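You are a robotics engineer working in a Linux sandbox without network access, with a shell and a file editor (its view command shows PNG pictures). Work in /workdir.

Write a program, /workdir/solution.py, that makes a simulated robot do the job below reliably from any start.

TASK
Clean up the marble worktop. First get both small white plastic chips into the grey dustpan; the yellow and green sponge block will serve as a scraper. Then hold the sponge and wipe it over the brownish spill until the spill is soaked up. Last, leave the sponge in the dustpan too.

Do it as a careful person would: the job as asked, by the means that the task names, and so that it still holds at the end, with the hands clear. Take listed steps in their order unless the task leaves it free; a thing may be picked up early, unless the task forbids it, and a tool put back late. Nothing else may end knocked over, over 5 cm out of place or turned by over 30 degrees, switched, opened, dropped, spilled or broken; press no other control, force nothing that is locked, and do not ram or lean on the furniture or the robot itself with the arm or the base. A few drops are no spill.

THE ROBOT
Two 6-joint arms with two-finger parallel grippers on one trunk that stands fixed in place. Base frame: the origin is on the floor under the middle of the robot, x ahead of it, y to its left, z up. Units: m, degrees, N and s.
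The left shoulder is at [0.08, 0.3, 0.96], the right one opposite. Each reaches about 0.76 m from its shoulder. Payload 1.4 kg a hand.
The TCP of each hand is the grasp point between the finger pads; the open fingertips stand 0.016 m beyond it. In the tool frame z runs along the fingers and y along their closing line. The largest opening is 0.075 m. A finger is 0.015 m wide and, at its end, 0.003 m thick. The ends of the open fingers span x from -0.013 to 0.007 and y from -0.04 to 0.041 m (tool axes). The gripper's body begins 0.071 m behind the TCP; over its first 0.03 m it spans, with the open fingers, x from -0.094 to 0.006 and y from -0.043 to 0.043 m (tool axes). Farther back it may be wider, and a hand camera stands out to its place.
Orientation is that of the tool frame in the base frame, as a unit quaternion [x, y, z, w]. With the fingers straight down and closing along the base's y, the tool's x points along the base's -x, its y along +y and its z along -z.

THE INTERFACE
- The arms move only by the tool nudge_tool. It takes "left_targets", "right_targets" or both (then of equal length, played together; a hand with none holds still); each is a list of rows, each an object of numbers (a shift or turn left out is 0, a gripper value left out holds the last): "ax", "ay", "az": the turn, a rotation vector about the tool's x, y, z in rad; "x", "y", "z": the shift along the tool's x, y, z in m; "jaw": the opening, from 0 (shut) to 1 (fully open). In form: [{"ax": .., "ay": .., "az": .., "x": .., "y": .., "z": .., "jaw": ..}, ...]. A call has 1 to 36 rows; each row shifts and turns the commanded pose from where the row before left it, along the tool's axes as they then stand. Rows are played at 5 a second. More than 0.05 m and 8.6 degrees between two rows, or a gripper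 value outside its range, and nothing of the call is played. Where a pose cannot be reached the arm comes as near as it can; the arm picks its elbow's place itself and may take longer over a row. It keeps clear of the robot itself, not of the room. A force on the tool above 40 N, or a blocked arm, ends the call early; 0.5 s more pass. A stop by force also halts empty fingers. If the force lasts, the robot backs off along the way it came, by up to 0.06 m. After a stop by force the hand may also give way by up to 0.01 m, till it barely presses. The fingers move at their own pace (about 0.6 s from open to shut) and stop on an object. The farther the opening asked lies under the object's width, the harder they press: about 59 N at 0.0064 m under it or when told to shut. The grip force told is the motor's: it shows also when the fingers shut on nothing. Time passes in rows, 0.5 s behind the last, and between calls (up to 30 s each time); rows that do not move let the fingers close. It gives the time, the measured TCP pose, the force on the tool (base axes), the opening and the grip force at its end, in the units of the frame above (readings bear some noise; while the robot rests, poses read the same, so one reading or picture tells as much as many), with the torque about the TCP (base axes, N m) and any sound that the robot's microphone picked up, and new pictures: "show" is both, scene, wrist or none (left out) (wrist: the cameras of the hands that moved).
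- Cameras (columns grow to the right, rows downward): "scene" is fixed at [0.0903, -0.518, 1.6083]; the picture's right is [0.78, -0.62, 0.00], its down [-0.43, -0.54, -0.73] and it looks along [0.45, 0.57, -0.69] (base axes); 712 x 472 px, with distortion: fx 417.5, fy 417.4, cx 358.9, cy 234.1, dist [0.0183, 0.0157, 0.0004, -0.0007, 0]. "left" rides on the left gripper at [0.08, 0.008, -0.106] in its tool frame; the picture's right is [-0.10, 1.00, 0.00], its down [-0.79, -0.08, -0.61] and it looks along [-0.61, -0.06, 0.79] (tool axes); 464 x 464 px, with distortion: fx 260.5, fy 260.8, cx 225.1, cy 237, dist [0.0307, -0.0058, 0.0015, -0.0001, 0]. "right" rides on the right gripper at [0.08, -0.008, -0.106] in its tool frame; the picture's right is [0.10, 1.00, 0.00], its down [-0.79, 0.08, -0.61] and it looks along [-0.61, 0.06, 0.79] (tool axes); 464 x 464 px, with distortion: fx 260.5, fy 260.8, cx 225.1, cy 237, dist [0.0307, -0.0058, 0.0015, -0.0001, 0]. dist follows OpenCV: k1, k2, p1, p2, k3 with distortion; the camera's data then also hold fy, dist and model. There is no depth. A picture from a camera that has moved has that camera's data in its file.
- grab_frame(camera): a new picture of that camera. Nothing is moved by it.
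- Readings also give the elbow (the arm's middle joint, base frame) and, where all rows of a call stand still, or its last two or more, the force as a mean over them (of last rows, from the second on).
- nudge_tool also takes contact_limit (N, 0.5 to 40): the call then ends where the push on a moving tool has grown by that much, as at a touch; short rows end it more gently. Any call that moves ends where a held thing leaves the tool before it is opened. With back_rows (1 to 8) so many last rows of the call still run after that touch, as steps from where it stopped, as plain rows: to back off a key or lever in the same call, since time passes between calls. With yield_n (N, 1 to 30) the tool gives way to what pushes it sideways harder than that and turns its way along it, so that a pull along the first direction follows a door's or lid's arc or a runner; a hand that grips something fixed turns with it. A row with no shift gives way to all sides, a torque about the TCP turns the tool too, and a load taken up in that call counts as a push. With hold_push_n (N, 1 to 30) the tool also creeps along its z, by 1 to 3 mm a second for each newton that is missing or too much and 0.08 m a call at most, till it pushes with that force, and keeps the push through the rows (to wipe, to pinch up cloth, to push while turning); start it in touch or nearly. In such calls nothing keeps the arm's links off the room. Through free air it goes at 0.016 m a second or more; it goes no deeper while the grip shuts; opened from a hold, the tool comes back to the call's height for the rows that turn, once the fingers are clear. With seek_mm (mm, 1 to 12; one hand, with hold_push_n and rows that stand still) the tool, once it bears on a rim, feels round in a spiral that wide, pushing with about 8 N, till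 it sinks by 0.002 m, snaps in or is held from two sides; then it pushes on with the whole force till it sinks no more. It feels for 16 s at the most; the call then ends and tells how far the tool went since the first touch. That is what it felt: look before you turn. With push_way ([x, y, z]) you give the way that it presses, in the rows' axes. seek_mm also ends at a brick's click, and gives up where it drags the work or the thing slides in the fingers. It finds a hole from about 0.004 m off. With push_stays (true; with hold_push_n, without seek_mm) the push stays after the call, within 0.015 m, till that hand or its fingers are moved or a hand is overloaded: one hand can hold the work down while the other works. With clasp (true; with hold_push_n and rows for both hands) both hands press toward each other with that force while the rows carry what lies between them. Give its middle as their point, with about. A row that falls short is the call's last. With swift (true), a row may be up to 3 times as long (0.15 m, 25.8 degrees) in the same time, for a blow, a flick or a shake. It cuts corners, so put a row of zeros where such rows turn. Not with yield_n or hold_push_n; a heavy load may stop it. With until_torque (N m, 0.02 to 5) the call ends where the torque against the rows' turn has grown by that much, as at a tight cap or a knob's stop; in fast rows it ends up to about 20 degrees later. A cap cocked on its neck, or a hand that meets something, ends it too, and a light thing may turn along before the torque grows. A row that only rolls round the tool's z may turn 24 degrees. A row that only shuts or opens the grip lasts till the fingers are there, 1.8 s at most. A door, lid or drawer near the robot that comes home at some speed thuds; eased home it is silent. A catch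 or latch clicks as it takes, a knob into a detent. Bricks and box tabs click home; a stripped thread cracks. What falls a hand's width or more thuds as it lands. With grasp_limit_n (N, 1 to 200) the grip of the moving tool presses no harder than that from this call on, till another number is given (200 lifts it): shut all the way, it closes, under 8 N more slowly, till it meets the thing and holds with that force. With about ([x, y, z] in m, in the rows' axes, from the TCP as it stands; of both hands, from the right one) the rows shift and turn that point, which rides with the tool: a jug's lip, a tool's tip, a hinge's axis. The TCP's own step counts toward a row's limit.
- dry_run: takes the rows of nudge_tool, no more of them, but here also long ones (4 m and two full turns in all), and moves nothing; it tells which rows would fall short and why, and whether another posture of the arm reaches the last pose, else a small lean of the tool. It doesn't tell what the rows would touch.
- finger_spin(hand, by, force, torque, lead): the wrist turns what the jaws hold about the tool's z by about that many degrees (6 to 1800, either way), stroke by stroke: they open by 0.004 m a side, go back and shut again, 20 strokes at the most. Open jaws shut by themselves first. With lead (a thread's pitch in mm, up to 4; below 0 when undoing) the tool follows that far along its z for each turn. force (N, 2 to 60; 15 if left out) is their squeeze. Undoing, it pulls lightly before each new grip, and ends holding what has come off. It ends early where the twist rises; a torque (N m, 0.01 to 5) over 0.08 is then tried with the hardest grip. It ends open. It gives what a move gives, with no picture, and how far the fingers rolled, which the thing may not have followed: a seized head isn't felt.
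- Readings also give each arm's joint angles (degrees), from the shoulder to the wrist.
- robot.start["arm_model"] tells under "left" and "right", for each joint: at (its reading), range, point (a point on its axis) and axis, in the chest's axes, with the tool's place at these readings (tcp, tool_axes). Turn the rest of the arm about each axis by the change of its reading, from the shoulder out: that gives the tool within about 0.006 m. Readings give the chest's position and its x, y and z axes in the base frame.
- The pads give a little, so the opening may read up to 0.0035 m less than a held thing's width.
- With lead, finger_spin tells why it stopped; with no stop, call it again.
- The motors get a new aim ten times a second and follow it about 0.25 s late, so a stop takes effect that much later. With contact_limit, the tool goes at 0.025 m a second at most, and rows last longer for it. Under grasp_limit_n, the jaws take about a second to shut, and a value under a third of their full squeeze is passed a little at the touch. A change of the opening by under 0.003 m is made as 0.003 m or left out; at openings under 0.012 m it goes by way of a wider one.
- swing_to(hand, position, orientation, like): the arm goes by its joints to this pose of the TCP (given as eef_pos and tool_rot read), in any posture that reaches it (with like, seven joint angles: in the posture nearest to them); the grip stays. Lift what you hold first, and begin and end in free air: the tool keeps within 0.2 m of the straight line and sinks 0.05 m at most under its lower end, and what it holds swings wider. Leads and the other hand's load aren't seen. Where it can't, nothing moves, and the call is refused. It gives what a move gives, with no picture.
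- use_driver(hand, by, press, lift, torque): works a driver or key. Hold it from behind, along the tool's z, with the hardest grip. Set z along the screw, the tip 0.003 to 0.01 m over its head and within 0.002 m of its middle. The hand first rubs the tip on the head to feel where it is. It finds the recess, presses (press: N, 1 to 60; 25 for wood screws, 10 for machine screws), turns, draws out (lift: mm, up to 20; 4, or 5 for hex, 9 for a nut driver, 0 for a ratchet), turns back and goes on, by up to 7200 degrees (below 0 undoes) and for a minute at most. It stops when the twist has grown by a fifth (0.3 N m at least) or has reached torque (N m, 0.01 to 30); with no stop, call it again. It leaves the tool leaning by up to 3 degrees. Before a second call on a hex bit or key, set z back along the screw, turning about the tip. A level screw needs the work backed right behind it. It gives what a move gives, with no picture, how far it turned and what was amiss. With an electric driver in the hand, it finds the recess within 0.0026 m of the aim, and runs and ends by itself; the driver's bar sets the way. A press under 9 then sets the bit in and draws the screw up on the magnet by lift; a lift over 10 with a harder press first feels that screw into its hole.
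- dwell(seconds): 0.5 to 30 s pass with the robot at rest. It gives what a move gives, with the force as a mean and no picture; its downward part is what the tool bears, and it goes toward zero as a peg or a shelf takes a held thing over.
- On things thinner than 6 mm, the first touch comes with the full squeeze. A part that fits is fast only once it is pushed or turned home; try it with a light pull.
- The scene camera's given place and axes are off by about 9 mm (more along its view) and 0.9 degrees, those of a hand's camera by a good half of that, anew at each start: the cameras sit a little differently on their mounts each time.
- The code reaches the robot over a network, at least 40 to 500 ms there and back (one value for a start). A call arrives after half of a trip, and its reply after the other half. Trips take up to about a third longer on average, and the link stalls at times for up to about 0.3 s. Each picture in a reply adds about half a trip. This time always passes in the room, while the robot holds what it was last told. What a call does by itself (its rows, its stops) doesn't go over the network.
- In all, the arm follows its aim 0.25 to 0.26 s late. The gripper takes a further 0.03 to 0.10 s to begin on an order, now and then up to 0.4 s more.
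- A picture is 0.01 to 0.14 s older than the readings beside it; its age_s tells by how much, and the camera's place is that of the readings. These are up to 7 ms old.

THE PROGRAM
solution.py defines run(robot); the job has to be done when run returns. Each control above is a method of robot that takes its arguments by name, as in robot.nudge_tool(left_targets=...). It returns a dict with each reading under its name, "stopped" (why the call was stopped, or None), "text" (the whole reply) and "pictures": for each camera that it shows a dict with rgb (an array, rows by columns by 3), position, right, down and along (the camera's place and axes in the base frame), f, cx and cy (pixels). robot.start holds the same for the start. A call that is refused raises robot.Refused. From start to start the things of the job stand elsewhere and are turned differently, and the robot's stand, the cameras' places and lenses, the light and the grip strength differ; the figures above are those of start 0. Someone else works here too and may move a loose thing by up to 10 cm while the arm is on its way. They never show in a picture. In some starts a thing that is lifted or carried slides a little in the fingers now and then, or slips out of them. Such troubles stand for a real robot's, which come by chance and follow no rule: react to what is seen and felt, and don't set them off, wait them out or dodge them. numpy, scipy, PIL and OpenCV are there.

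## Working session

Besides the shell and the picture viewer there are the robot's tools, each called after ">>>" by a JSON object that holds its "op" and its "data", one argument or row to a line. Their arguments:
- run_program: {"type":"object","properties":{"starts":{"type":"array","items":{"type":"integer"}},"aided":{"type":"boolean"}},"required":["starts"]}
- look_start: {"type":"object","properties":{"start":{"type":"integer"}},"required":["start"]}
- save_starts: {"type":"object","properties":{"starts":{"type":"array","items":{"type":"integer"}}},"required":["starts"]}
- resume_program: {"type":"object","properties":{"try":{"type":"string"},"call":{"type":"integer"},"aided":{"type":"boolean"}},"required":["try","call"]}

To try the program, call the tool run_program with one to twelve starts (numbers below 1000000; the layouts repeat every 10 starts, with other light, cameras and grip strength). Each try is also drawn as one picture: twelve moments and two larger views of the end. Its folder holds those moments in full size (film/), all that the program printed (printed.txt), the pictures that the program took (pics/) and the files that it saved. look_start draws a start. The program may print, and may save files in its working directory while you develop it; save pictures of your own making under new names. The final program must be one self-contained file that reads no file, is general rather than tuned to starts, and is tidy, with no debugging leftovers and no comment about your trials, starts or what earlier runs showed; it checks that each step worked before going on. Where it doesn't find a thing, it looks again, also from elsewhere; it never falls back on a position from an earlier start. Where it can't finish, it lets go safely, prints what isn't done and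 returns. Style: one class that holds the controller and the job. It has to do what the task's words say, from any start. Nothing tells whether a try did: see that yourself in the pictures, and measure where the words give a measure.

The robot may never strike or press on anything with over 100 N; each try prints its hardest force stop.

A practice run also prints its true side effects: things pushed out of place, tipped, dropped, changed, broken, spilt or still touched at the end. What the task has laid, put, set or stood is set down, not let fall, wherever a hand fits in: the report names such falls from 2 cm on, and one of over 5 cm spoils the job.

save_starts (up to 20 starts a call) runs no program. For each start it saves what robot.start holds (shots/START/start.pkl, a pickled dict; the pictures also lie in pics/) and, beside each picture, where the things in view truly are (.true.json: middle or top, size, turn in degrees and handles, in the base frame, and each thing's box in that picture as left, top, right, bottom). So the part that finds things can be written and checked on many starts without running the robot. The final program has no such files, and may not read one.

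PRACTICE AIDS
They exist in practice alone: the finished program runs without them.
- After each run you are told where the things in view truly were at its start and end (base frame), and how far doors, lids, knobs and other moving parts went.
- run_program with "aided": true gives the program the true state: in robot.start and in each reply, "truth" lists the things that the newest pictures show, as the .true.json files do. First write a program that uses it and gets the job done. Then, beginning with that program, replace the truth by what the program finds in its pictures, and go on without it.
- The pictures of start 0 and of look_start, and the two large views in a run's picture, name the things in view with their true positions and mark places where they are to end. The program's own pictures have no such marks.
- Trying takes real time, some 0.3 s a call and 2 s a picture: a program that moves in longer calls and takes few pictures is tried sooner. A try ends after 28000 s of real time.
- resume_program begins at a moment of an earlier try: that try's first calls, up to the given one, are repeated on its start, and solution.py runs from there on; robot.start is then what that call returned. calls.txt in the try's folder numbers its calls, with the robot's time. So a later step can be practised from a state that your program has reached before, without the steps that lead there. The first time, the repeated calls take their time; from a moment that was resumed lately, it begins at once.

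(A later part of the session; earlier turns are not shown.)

```bash
cd /workdir/dev && ls && cat build.sh && wc -l p_*.py debug.py && cat p_head.py p_move.py
```

```text
a1.py
a2.py
a3.py
a4.py
a5.py
base.py
build.sh
common.py
debug.py
e1.py
e2.py
e3.py
e4.py
k2.py
kin.py
lib.py
mk.sh
p_head.py
p_job.py
p_move.py
p_see.py
s.sh
t1.py
t10.py
t11.py
t2.py
t3.py
t4.py
t5.py
t6.py
t7.py
t8.py
t9.py
#!/bin/bash
# build.sh [debug|verbose]
cd /workdir/dev
python3 - "$1" <<'P'
import sys
parts=[open(f).read().strip('\n') for f in ('p_head.py','p_move.py','p_see.py','p_job.py')]
s=parts[0]+'\n\n\n'+'\n\n'.join(parts[1:])+'\n'
if sys.argv[1]: s+='VERBOSE=%s\n'%(sys.argv[1]=='verbose')+open('debug.py').read()
open('../solution.py','w').write(s); compile(s,'s','exec')
P
  154 p_head.py
  603 p_job.py
  151 p_move.py
  201 p_see.py
   61 debug.py
 1170 total
"""Clean the worktop: scrape both chips into the dustpan, wipe up the spill, stow the sponge.

The dustpan opens toward the worktop's edge, so the left hand turns it to face the chips.
The sponge goes to the right hand by way of the worktop, and that hand scrapes the chips in.
The left hand then puts the dustpan back, wipes up the spill and lays the sponge in the pan.

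Lengths are in metres and angles in degrees, in the base frame. A tool attitude is an azimuth
(the compass direction that the fingers point to) and a tilt (forward from straight down).
"""
from itertools import product, takewhile

import cv2
import numpy as np
from numpy.linalg import norm
from scipy.optimize import least_squares
from scipy.spatial.transform import Rotation

TOP = 0.92                                   # height of the worktop
SPONGE = np.array([0.092, 0.063, 0.031])     # length, width, height
PAD = 0.008                                  # thickness of the sponge's green layer
CHIP = np.array([0.034, 0.016, 0.016])
PAN_HALF_DEPTH, PAN_HALF_WIDTH = 0.11, 0.122
PAN_LIP, PAN_FLOOR, PAN_WALL, PAN_HANDLE = 0.041, 0.004, 0.046, 0.233
MAP_X, MAP_Y, CELL = (0.34, 0.90), (-0.60, 0.66), 0.002   # the top view's extent and cell size
UP = np.array([0.0, 0.0, 1.0])

HANDS = {"left": 1, "right": -1}             # with the sign of each one's side
JOINTS = [0, 1, 3, 4, 5, 6]                  # the readings of the six joints that move
JOINT_MARGINS = np.array([2, 2, 31, 7, 2, 2])  # kept from the joints' ends; most at the stretched elbow
ARM_RADIUS = 0.055
CAMERA = np.array([0.08, 0.0, -0.106])       # a hand camera and the open fingertips, in tool axes
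FINGERTIPS = np.array([[0.004, -0.039, 0.0155], [0.004, 0.039, 0.0155]])

CLEAR = TOP + 0.105                          # a TCP this high passes over the dustpan
GRIP_BACK, GRIP_HEIGHT = 0.012, 0.022        # the TCP behind the sponge's middle and above its foot
DROOP = 0.005                                # how much lower the sponge hangs once it is lifted
SPONGE_SQUEEZE = 12                          # N
LAST_STEPS = 3                               # a stroke's poses across the lip, and again beyond it
SPONGE_TILTS = (36, 42, 30, 22, 12)
PAN_LIFT, PAN_TURNED = 0.022, 88             # how high the dustpan is carried, and its yaw for scraping


def heading(angle):
    """Level unit vector of a compass direction."""
    angle = np.radians(angle)
    return np.stack([np.cos(angle), np.sin(angle), 0 * angle], -1)


def bearing(vector):
    return np.degrees(np.arctan2(vector[..., 1], vector[..., 0]))


def nearest_turn(angle, to, period=180):
    """The equivalent of an angle that lies nearest to another."""
    return (angle - to + period / 2) % period - period / 2 + to


def attitude(azimuth, tilt):
    return Rotation.from_euler("ZY", [azimuth, -tilt], degrees=True).as_matrix() @ np.diag([-1.0, 1.0, -1.0])


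def turn_between(start, end, axes=np.eye(3)):
    """The rotation vector from one attitude to another, in the first one's axes unless these are given."""
    return axes @ Rotation.from_matrix(start.T @ end).as_rotvec()


def placed(points, x, y, yaw):
    """Points of a thing's own frame in the base frame, for one pose or arrays of poses."""
    x, y, yaw = (np.asarray(v, float)[..., None] for v in (x, y, np.radians(yaw)))
    a, b, h = np.asarray(points, float).T
    return np.stack(np.broadcast_arrays(x + a * np.cos(yaw) - b * np.sin(yaw),
                                        y + a * np.sin(yaw) + b * np.cos(yaw), TOP + h), -1)


def relative(points, x, y, yaw):
    """The reverse of placed, on the level: how far points lie ahead of a pose and to its left."""
    x, y, yaw = (np.asarray(v, float)[..., None] for v in (x, y, np.radians(yaw)))
    dx, dy = np.asarray(points)[..., 0] - x, np.asarray(points)[..., 1] - y
    return dx * np.cos(yaw) + dy * np.sin(yaw), dy * np.cos(yaw) - dx * np.sin(yaw)


def sponge_gaps(points, x, y, yaw):
    """Distances of points from the outline of a sponge that lies at this pose, or at these poses."""
    ahead, left = np.abs(relative(np.reshape(points, (-1, 3)), x, y, yaw))
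    return np.hypot(np.maximum(ahead - SPONGE[0] / 2, 0), np.maximum(left - SPONGE[1] / 2, 0))


def holding(x, y, azimuth, tilt, height):
    """The tool pose that holds the sponge's middle at x, y, with the TCP at a height over the worktop."""
    return placed([(-GRIP_BACK, 0, height)], x, y, azimuth)[0], attitude(azimuth, tilt)


def rounded_box(length, width, low, high, radius=0.006):
    """Outline points of an upright box with rounded corners."""
    ring = [np.sign(heading(q + 45)) * [length / 2 - radius, width / 2 - radius, 0] + radius * heading(q + a)
            for q in (0, 90, 180, 270) for a in (0, 30, 60, 90)]
    return np.vstack([np.array(ring) + h * UP for h in (low, high)])


def project(cam, points):
    rel = np.asarray(points, float) - cam["position"]
    depth = np.maximum(rel @ cam["along"], 1e-3)
    x, y = rel @ cam["right"] / depth, rel @ cam["down"] / depth
    k1, k2, p1, p2, k3 = cam["dist"]
    r2 = np.minimum(x * x + y * y, 3.0)
    gain = 1 + r2 * (k1 + r2 * (k2 + r2 * k3))
    u = x * gain + 2 * p1 * x * y + p2 * (r2 + 2 * x * x)
    v = y * gain + p1 * (r2 + 2 * y * y) + 2 * p2 * x * y
    return np.stack([cam["f"] * u + cam["cx"], cam["fy"] * v + cam["cy"]], -1)


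def cast(cam, pixels, z):
    """Where the rays through these pixels meet a level plane."""
    matrix = np.array([[cam["f"], 0, cam["cx"]], [0, cam["fy"], cam["cy"]], [0, 0, 1]])
    flat = cv2.undistortPoints(np.asarray(pixels, float).reshape(-1, 1, 2), matrix, np.asarray(cam["dist"]))[:, 0]
    rays = flat[:, :1] * cam["right"] + flat[:, 1:] * cam["down"] + cam["along"]
    return cam["position"] + rays * (z - cam["position"][2]) / np.minimum(rays[:, 2:], -1e-3)


def sample(image, pixels):
    """Image values at fractional pixels of any array shape; NaN outside the image."""
    pixels = np.asarray(pixels, np.float32)
    flat = pixels.reshape(-1, 2)
    rows = np.resize(flat, (len(flat) // 1024 + 1, 1024, 2))
    values = cv2.remap(image, rows, None, cv2.INTER_LINEAR, borderValue=(np.nan,) * 4)
    return values.reshape(-1, *image.shape[2:])[:len(flat)].reshape(pixels.shape[:-1] + image.shape[2:])


def moved_camera(cam, shift, turn, pivot):
    """The camera after a turn (rotation vector, rad) about a point, and a shift."""
    rot = Rotation.from_rotvec(turn).as_matrix()
    axes = {name: rot @ cam[name] for name in ("right", "down", "along")}
    return {**cam, **axes, "position": pivot + rot @ (cam["position"] - pivot) + shift}


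def log_colours(cam):
    return np.log(cam["rgb"].astype(np.float32) + 8)


def blobs(mask, least):
    """Masks of the connected patches with at least so many pixels, the largest first."""
    count, labels, stats, _ = cv2.connectedComponentsWithStats(mask.astype(np.uint8))
    order = sorted(range(1, count), key=lambda i: -stats[i, cv2.CC_STAT_AREA])
    return [labels == i for i in order if stats[i, cv2.CC_STAT_AREA] >= least]


def morph(mask, operation, size):
    disc = cv2.getStructuringElement(cv2.MORPH_ELLIPSE, (size, size))
    return cv2.morphologyEx(mask.astype(np.uint8), operation, disc) > 0


def around(mask, speck, width):
    """The surroundings of a mask, without its specks."""
    return morph(morph(mask, cv2.MORPH_OPEN, speck), cv2.MORPH_DILATE, width)
class WorktopCleaner:
    def __init__(self, robot):
        self.robot = robot
        self.state = dict(robot.start)
        self.mounts = {hand: np.zeros(3) for hand in HANDS}   # hand cameras' offsets, in tool axes
        self.leans = {hand: np.zeros(3) for hand in HANDS}    # hands' true attitudes less their readings
        self.sightings = []                 # scene pixels of places that a hand has measured
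        self.scene_error = np.zeros(6)      # shift and turn that put the scene camera right
        self.edge = None                    # x of the worktop's front edge
        self.pan = self.pan_home = None     # x, y and yaw
        self.pan_untouched = True
        self.chips, self.clutter, self.spill = [], [], None
        self.sponge = None                  # where it was last seen or left
        self.grip = None                    # how the sponge is held
        self.undone = ["scrape the chips into the dustpan", "put the dustpan back",
                       "wipe up the spill", "leave the sponge in the dustpan"]

    # ------------------------------------------------------------------ arms

    def pose(self, hand):
        return np.array(self.state[f"{hand}_eef_pos"]), Rotation.from_quat(self.state[f"{hand}_tool_rot"]).as_matrix()

    def joints(self, hand):
        return np.radians(self.state[f"{hand}_joint angles"])[JOINTS]

    def chain(self, hand, joints):
        """The tool's pose at these joint angles, with each joint's axis and a point on it."""
        model = self.robot.start["arm_model"][hand]
        turn, shift = np.array(self.state["chest axes"], float).T, np.array(self.state["chest position"])
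        axes, points = [], []
        for i, angle in zip(JOINTS, joints):
            axis, point = np.array(model["axis"][i]), np.array(model["point"][i])
            axes.append(turn @ axis)
            points.append(turn @ point + shift)
            turn = turn @ cv2.Rodrigues(axis * (angle - np.radians(model["at"][i])))[0]
            shift = points[-1] - turn @ point
        return (turn @ model["tcp"] + shift, turn @ np.array(model["tool_axes"]).T), np.array(axes), np.array(points)

    def solve(self, hand, pose):
        """Joint angles for a pose, or None if it is not well within reach."""
        model = self.robot.start["arm_model"][hand]
        low, high = np.radians(np.array(model["range"])[JOINTS].T + [JOINT_MARGINS, -JOINT_MARGINS])
        joints = np.radians(model["at"])[JOINTS]
        for _ in range(40):
            (position, rotation), axes, points = self.chain(hand, joints)
            miss = np.r_[pose[0] - position, 0.3 * turn_between(rotation, pose[1], rotation)]
            if norm(miss) < 5e-4:
                return joints
            jacobian = np.vstack([np.cross(axes, position - points).T, 0.3 * axes.T])
            step = jacobian.T @ np.linalg.solve(jacobian @ jacobian.T + 1e-4 * np.eye(6), miss)
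            joints = np.clip(joints + step * min(1, 0.4 / np.abs(step).max()), low, high)
        return None

    def reaches(self, hand, poses):
        return all(self.solve(hand, pose) is not None for pose in poses)

    def hidden(self, cam, places, postures=None):
        """Which places the arms hide from a camera, as they stand or at the given joint angles."""
        balls = []
        for hand, joints in (postures or {hand: self.joints(hand) for hand in HANDS}).items():
            (position, rotation), _, points = self.chain(hand, joints)
            spine = [*points[1:], position - 0.04 * rotation[:, 2], position + rotation @ CAMERA]
            balls += [np.linspace(a, b, 7) for a, b in zip(spine, spine[1:])]
        balls = np.vstack(balls) - cam["position"]
        rays = np.asarray(places) - cam["position"]
        along = (rays / norm(rays, axis=-1, keepdims=True)) @ balls.T
        return ((balls ** 2).sum(1) - along ** 2 < ARM_RADIUS ** 2).any(-1)

    def play(self, hand, rows, **options):
        """Run rows; False if something stopped them."""
        for first in range(0, len(rows), 36):
            self.state.update(self.robot.nudge_tool(**{f"{hand}_targets": rows[first:first + 36]}, **options))
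            if self.state["stopped"]:
                return False
        return True

    def jaws(self, hand, opening, squeeze=200):
        """Open or shut the fingers; gives the width that they come to."""
        self.play(hand, [{"jaw": opening}, {"x": 0.0}], grasp_limit_n=squeeze)
        return self.state[f"{hand}_width"]

    def follow(self, hand, poses, step=0.03):
        """Move through poses in straight lines; True if the hand gets to the last.

        The rows start from the measured pose, so each call also makes up for the arm's sag and lag.
        """
        position, rotation = self.pose(hand)
        rows = []
        for goal, facing in poses:
            way, turn = goal - position, turn_between(rotation, facing)
            count = int(max(norm(way), 0.32 * norm(turn)) / step) + 1
            for _ in range(count):
                row = np.r_[rotation.T @ way, turn] / count
                rows.append(dict(zip(("x", "y", "z", "ax", "ay", "az"), row.tolist())))
                rotation = rotation @ cv2.Rodrigues(turn / count)[0]
            position = goal
        return self.play(hand, rows) and norm(self.pose(hand)[0] - position) < 0.025

    def settle(self, hand, pose, tolerance, step=0.02, tries=4):
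        """Move to a pose in free air, and correct until the hand reads it."""
        for _ in range(tries):
            if not self.follow(hand, [pose], step):
                return False
            if np.abs(self.pose(hand)[0] - pose[0]).max() < tolerance:
                break
        return True

    def travel(self, hand, pose):
        """Swing to a pose by the joints, which keeps them in range, without sinking on the way."""
        start, end = self.joints(hand), self.solve(hand, pose)
        if end is None:
            return False
        floor = [-np.inf, -np.inf, min(self.pose(hand)[0][2], pose[0][2])]
        count = int(np.degrees(np.abs(end - start)).max() / 7) + 1
        way = [self.chain(hand, joints)[0] for joints in np.linspace(start, end, count + 1)[1:-1]]
        return self.follow(hand, [(np.maximum(position, floor), rotation) for position, rotation in way] + [pose], 0.045)

    def above(self, hand, pose, height):
        """A pose at about this height over the given one, drawn back as far as the reach needs."""
        back = heading(bearing(self.chain(hand, self.joints(hand))[2][0] - pose[0]))
        for lower, inward in (*product((0, 0.015, 0.03), (0, 0.015, 0.03)), (0.03, 0.06)):
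            lifted = np.r_[pose[0][:2], max(height - lower, pose[0][2])] + inward * back, pose[1]
            if self.reaches(hand, [lifted]):
                return lifted
        return pose

    def rise(self, hand, height):
        """Lift the hand to about a height, at first straight up; True if it gets there."""
        position, rotation = self.pose(hand)
        first = position + np.clip(height - position[2], 0, 0.022) * UP, rotation
        top = self.above(hand, first, height)
        way = [first, top] if self.reaches(hand, [first]) else [top]
        for _ in range(4):
            if self.pose(hand)[0][2] > top[0][2] - 0.012:
                return True
            self.follow(hand, way, 0.022)
            way = [top]
        return False

    def go(self, hand, pose, height=CLEAR):
        """Rise to a height, cross over to a pose and come down to it; True if the hand gets there."""
        over = self.above(hand, pose, height)
        return (self.rise(hand, height) and self.travel(hand, over)
                and (norm(over[0] - pose[0]) < 0.002 or self.follow(hand, [pose])))

    def rest(self, hand):
        """Take an empty hand aside, out of the other's way and of the scene camera's view."""
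        way = 65 * HANDS[hand]
        pose = np.array([0.06, 0.3 * HANDS[hand], CLEAR]) + 0.25 * heading(way), attitude(way, 20)
        if norm(self.pose(hand)[0] - pose[0]) > 0.03 and not any(self.go(hand, pose) for _ in range(3)):
            raise RuntimeError(f"the {hand} arm is blocked")
```

```bash
cd /workdir/dev && cat p_see.py
```

```text
    # ------------------------------------------------------------------ reading pictures

    @staticmethod
    def top_view(cam, z=TOP):
        """The picture's log colours laid out on the worktop, and each cell's place."""
        grid = np.stack(np.meshgrid(np.arange(*MAP_X, CELL), np.arange(*MAP_Y, CELL), [z], indexing="ij"), -1)[:, :, 0]
        return sample(log_colours(cam), project(cam, grid)), grid

    def find_edge(self, cam):
        """The worktop's front edge, from its blue band: x as a polynomial of y."""
        view, grid = self.top_view(cam)
        view = cv2.GaussianBlur(view, (9, 1), 0)
        blue = np.nan_to_num(view[..., 2] - view[..., 0])
        step = np.zeros_like(blue)
        step[:-3] = np.clip(blue[:-3] - blue[3:], 0, 0.3) * (blue[:-3] > 0.12)
        ys = grid[0, :, 1]
        lines = [(slope, x) for slope in np.arange(-0.12, 0.121, 0.005) for x in np.arange(0.37, 0.62, CELL)]
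        rows = np.rint((np.array(lines) @ np.stack([ys, np.ones_like(ys)]) - MAP_X[0]) / CELL).astype(int)
        scores = step[rows.clip(0, len(step) - 1), np.arange(len(ys))].mean(1)
        slope, x = lines[int(np.argmax(scores))]
        return np.array([slope, x + 0.003]) if scores.max() > 0.03 else None

    def find_clutter(self, cam, edge):
        """Places at the back of the worktop that are too dark or too colourful for marble."""
        view, grid = (cells[::3, ::3] for cells in self.top_view(cam))
        shade = view.mean(2) - np.nanmedian(view)
        return grid[((np.ptp(view, axis=2) > 0.5) | (shade < -0.9)) & (np.abs(grid[..., 0] - edge - 0.27) < 0.07)
                    & (np.abs(grid[..., 1] + 0.25) < 0.27)]

    @staticmethod
    def fingertip_shift(wide, narrow, pose):
        """A hand camera's offset in tool axes, from pictures with wide and narrow jaws, or None."""
        position, rotation = pose
        darker = (log_colours(narrow) - log_colours(wide)).max(2) > 0.25
        rows, columns = np.indices(darker.shape)
        tips = position + FINGERTIPS @ rotation.T
        seen = []
        for tip, root in zip(project(wide, tips), project(wide, tips - 0.02 * rotation[:, 2])):
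            finger = blobs(darker & (np.hypot(columns - tip[0], rows - tip[1]) < 36), 40)
            if not finger:
                return None
            pixels = np.argwhere(finger[0])[:, ::-1]
            seen.append(pixels[np.argsort(pixels @ (root - tip))[:5]].mean(0))
        fit = least_squares(lambda shift: np.r_[(project(wide, tips - rotation @ shift) - seen).ravel(), shift / 0.003],
                            np.zeros(3), x_scale=0.005)
        return fit.x if np.abs(fit.fun[:4]).max() < 3.5 and norm(fit.x) < 0.02 else None

    @staticmethod
    def sponge_masks(cam):
        """For each patch that may be the sponge, the masks of its green layer and of all of it."""
        r, g, b = np.moveaxis(cv2.GaussianBlur(log_colours(cam), (0, 0), 0.7), -1, 0)
        tint = (r + g) / 2 - b
        green = (g - r > 0.1) & (g - b > 0.02) & around((g - r > 0.18) & (g - b > 0.08), 3, 5)
        yellow = (tint > 0.3) & around((tint > 0.45) & (r - g < 0.2) & ~green, 2, 3)
        for pad in blobs(morph(green, cv2.MORPH_CLOSE, 3), 20)[:6]:
            yield pad, next(whole for whole in blobs(morph(pad | yellow, cv2.MORPH_CLOSE, 5), 20) if whole[pad].any())

    def find_sponge(self, cam, near, within, pivot=None, play=0.02):
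        """The sponge's pose if it shows within a distance of a place, or None."""
        for masks in self.sponge_masks(cam):
            ray = cast(cam, np.argwhere(masks[1]).mean(0)[::-1], TOP + SPONGE[2] / 2)[0] - cam["position"]
            by_size = cam["f"] * SPONGE[0] / np.sqrt(masks[1].sum())
            middle = cam["position"] + ray * min(1.0, by_size / norm(ray))
            if (np.abs(middle - near)[:2] < np.add(within, 0.03)).all() and abs(middle[2] - TOP) < 0.1:
                sponge = self.fit_sponge(cam, masks, middle, pivot, play)
                if sponge["misfit"] < 0.06 and (np.abs(sponge["at"] - near)[:2] < within).all():
                    return sponge
        return None

    @staticmethod
    def fit_sponge(cam, masks, middle, pivot, play):
        """The sponge's pose from its outlines.

        For a hand camera, pivot is the TCP: its true height is then fitted too, and its lean
        within about the play (rad).
        "standing" tells that it is on a long side, with its green face to the left of its yaw.
        """
        ways = heading(np.arange(0, 360, 15))[:, :2].T
        reach, clipped = [], []
        for mask in masks:
            pixels = np.argwhere(mask)[:, ::-1]
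            outermost = pixels[np.argmax(pixels @ ways, 0)]
            reach.append((pixels @ ways).max(0))
            clipped.append(((outermost < 2) | (outermost > np.array(mask.shape[::-1]) - 3)).any(1))
        flat = [rounded_box(*SPONGE[:2], low, SPONGE[2]) for low in (SPONGE[2] - PAD, 0.001)]
        standing = [box[:, [0, 2, 1]] + [0, -SPONGE[2] / 2, SPONGE[1] / 2] for box in flat]

        def misses(v, boxes):
            view = cam if pivot is None else moved_camera(cam, -v[3] * UP, [v[4], v[5], 0], pivot)
            out = []
            for box, seen, cut, weight in zip(boxes, reach, clipped, (1.0, 0.4)):
                miss = (project(view, placed(box, v[0], v[1], v[2] * 100)) @ ways).max(0) - seen
                out.append(weight * np.where(cut, np.minimum(miss, 0), miss))
            return np.concatenate(out + [v[3:] / [0.004, play, play]])

        span = np.sqrt(masks[1].sum()) + 30
        best = None
        for boxes, yaws in ((flat, (0, 45, 90, 135)), (standing, range(0, 360, 60))):
            for yaw in yaws:
                fit = least_squares(misses, [*middle[:2], yaw / 100, 0, 0, 0], args=(boxes,), loss="soft_l1",
                                    x_scale=[0.01, 0.01, 0.1, 0.01, 0.05, 0.05], max_nfev=30)
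                misfit = np.abs(fit.fun[:-3]).mean() / span * (1.0 if boxes is flat else 1.5)
                if best is None or misfit < best["misfit"]:
                    best = {"at": np.array([*fit.x[:2], TOP + fit.x[3]]), "yaw": fit.x[2] * 100, "misfit": misfit,
                            "standing": boxes is standing, "lean": fit.x[4:], "whole": not np.any(clipped[0])}
            if best["misfit"] < 0.008:
                break
        return best

    @staticmethod
    def pan_edges():
        """Points along the dustpan's edges, the way across each, and which side is the brighter."""
        d, w = PAN_HALF_DEPTH, PAN_HALF_WIDTH
        lines = [((-d, 0.002 - w, 0), (-d, w - 0.002, 0), (-1, 0, 0), 1),
                 ((PAN_LIP - d, 0.01 - w, 0.002), (PAN_LIP - d, w - 0.01, 0.002), (1, 0, 0), 1),
                 ((d, -w, PAN_WALL), (d, w, PAN_WALL), (1, 0, 0), 0)]
        for side in (-1, 1):
            lines += [((-d, side * (w - 0.002), 0), (PAN_LIP - d, side * w, 0.01), (0, side, 0), 1),
                      ((PAN_LIP - d, side * w, 0.01), (0.05, side * w, PAN_WALL), (0, side, 0), 0),
                      ((0.05, side * w, PAN_WALL), (d, side * w, PAN_WALL), (0, side, 0), 0)]
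        return (np.vstack([np.linspace(a, b, 16) for a, b, _, _ in lines]),
                np.repeat([line[2] for line in lines], 16, 0), np.repeat([line[3] for line in lines], 16))

    def find_pan(self, cam, edge, yaw_near):
        """The dustpan's middle and the way from its lip to its handle as (x, y, yaw), or None."""
        grey = log_colours(cam).mean(2)
        view, grid = self.top_view(cam)
        plain = np.where(view[..., 2] - view[..., 0] > 0.3, np.nan, view.mean(2))[::2, ::2].astype(np.float32)
        across = np.linspace(-0.09, 0.09, 7)
        strips = np.array([(g - PAN_HALF_DEPTH, s, 0) for g in (-0.008, 0.02, 0.055) for s in across])
        spots = grid[::3, ::3].reshape(-1, 3)
        spots = spots[(np.abs(spots[:, 0] - edge - 0.14) < 0.13) & (np.abs(spots[:, 1]) < 0.3)]
        guesses = []
        for yaw in yaw_near + np.arange(-60, 61, 5):
            cells = (placed(strips, spots[:, 0], spots[:, 1], yaw)[..., 1::-1] - [MAP_Y[0], MAP_X[0]]) / (2 * CELL)
            before, lip, floor = np.moveaxis(sample(plain, cells).reshape(-1, 3, len(across)), 1, 0)
            scores = np.nan_to_num(np.clip(before - lip, -0.3, 0.4) + np.clip(floor - lip, -0.3, 0.4)
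                                   - np.abs(lip - np.sort(lip, 1)[:, 2:3]).clip(0, 0.4)).mean(1)
            guesses += [(scores[i], *spots[i, :2], yaw) for i in np.argsort(-scores)[:3]]
        points, ways, signed = self.pan_edges()

        def match(poses):
            inner, outer = (sample(grey, project(cam, placed(points + k * ways, *poses.T))) for k in (-0.002, 0.002))
            step = np.nan_to_num(outer - inner)
            return np.tanh(np.where(signed, step, np.abs(step)) / 0.25).mean(1)

        def climb(pose):
            nearby = np.stack(np.meshgrid(*[np.arange(-2, 3)] * 3), -1).reshape(-1, 3)
            slides = pose + np.outer(np.arange(-0.04, 0.041, 0.002), heading(pose[2] + 90))
            pose = slides[np.argmax(match(slides))]
            for size in (0.002, 0.002, 0.001, 0.0005):
                poses = pose + nearby * [size, size, size * 500]
                pose = poses[np.argmax(match(poses))]
            return pose

        poses = np.array([climb(np.array(guess[1:])) for guess in sorted(guesses, reverse=True)[:8]])
        scores = match(poses)
        return poses[np.argmax(scores)] if scores.max() > 0.35 else None

    @staticmethod
    def chip_spots(cam, low, high):
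        """Places between two corners that look like a chip, as (score, place), the best first."""
        grey = log_colours(cam).min(2)
        axes = [np.arange(a - 0.025, b + 0.025, 0.001) for a, b in zip(low, high)]
        grid = np.stack(np.meshgrid(*axes, [TOP], indexing="ij"), -1)[:, :, 0]
        tops, feet = (sample(grey, project(cam, grid + h * UP)) for h in (CHIP[2], 0))
        if not np.isfinite(feet).any():
            return []
        grid = grid[25:-25, 25:-25]
        to_camera = cam["position"] - grid

        def at(view, offset):
            i, j = np.rint(offset[:2] * 1000).astype(int) + 25
            return view[i:i + grid.shape[0], j:j + grid.shape[1]]

        face = [(0, 0), (0, 4), (0, -4)] + [(a, b) for a in (-13.5, 13.5) for b in (-4, 4)]
        rim = [(a, b) for a in (-12, 0, 12) for b in (-12.5, 12.5)] + [(a, b) for a in (-22, 22) for b in (-5, 5)]
        model = np.pad(face + [(-8, 0), (8, 0)] + rim, ((0, 0), (0, 1))) / 1000
        scores = np.full(grid.shape[:2], -1.0, np.float32)
        for yaw in range(0, 180, 15):
            offsets = placed(model, 0, 0, yaw) * [1, 1, 0]
            values = np.array([at(tops, offset) for offset in offsets[:9]])
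            # A side that faces the camera hides the worktop next to it: look beside its foot.
            ring = np.sort([np.where(to_camera @ offset > 0, at(feet, offset), at(tops, offset))
                            for offset in offsets[9:]], 0)
            bright = values[:7].mean(0)
            score = (np.minimum(bright - ring[-4:].mean(0), 0.3) + 0.6 * np.clip(bright - values[7:].max(0), 0, 0.35)
                     - values[:7].std(0) - np.maximum(np.nanmedian(feet) - 0.35 - ring[6], 0))
            scores = np.fmax(scores, score)
        peaks = (scores > 0.05) & (scores == cv2.dilate(scores, np.ones((25, 25))))
        return sorted(zip(scores[peaks], grid[peaks]), key=lambda spot: -spot[0])

    def brownness(self, cam):
        """How much browner than the marble each cell of the top view is."""
        view, grid = self.top_view(cam)
        r, g, b = np.moveaxis(cv2.GaussianBlur(view, (0, 0), 0.8), -1, 0)
        tint = (r + g) / 2 - b
        strip = (np.abs(grid[..., 0] - 0.6) < 0.07) & np.isfinite(tint)
        tint = np.nan_to_num(tint - np.median(tint[strip]))
        return np.where((r - g > -0.04) & (r - g < 0.3), tint, 0), grid
```

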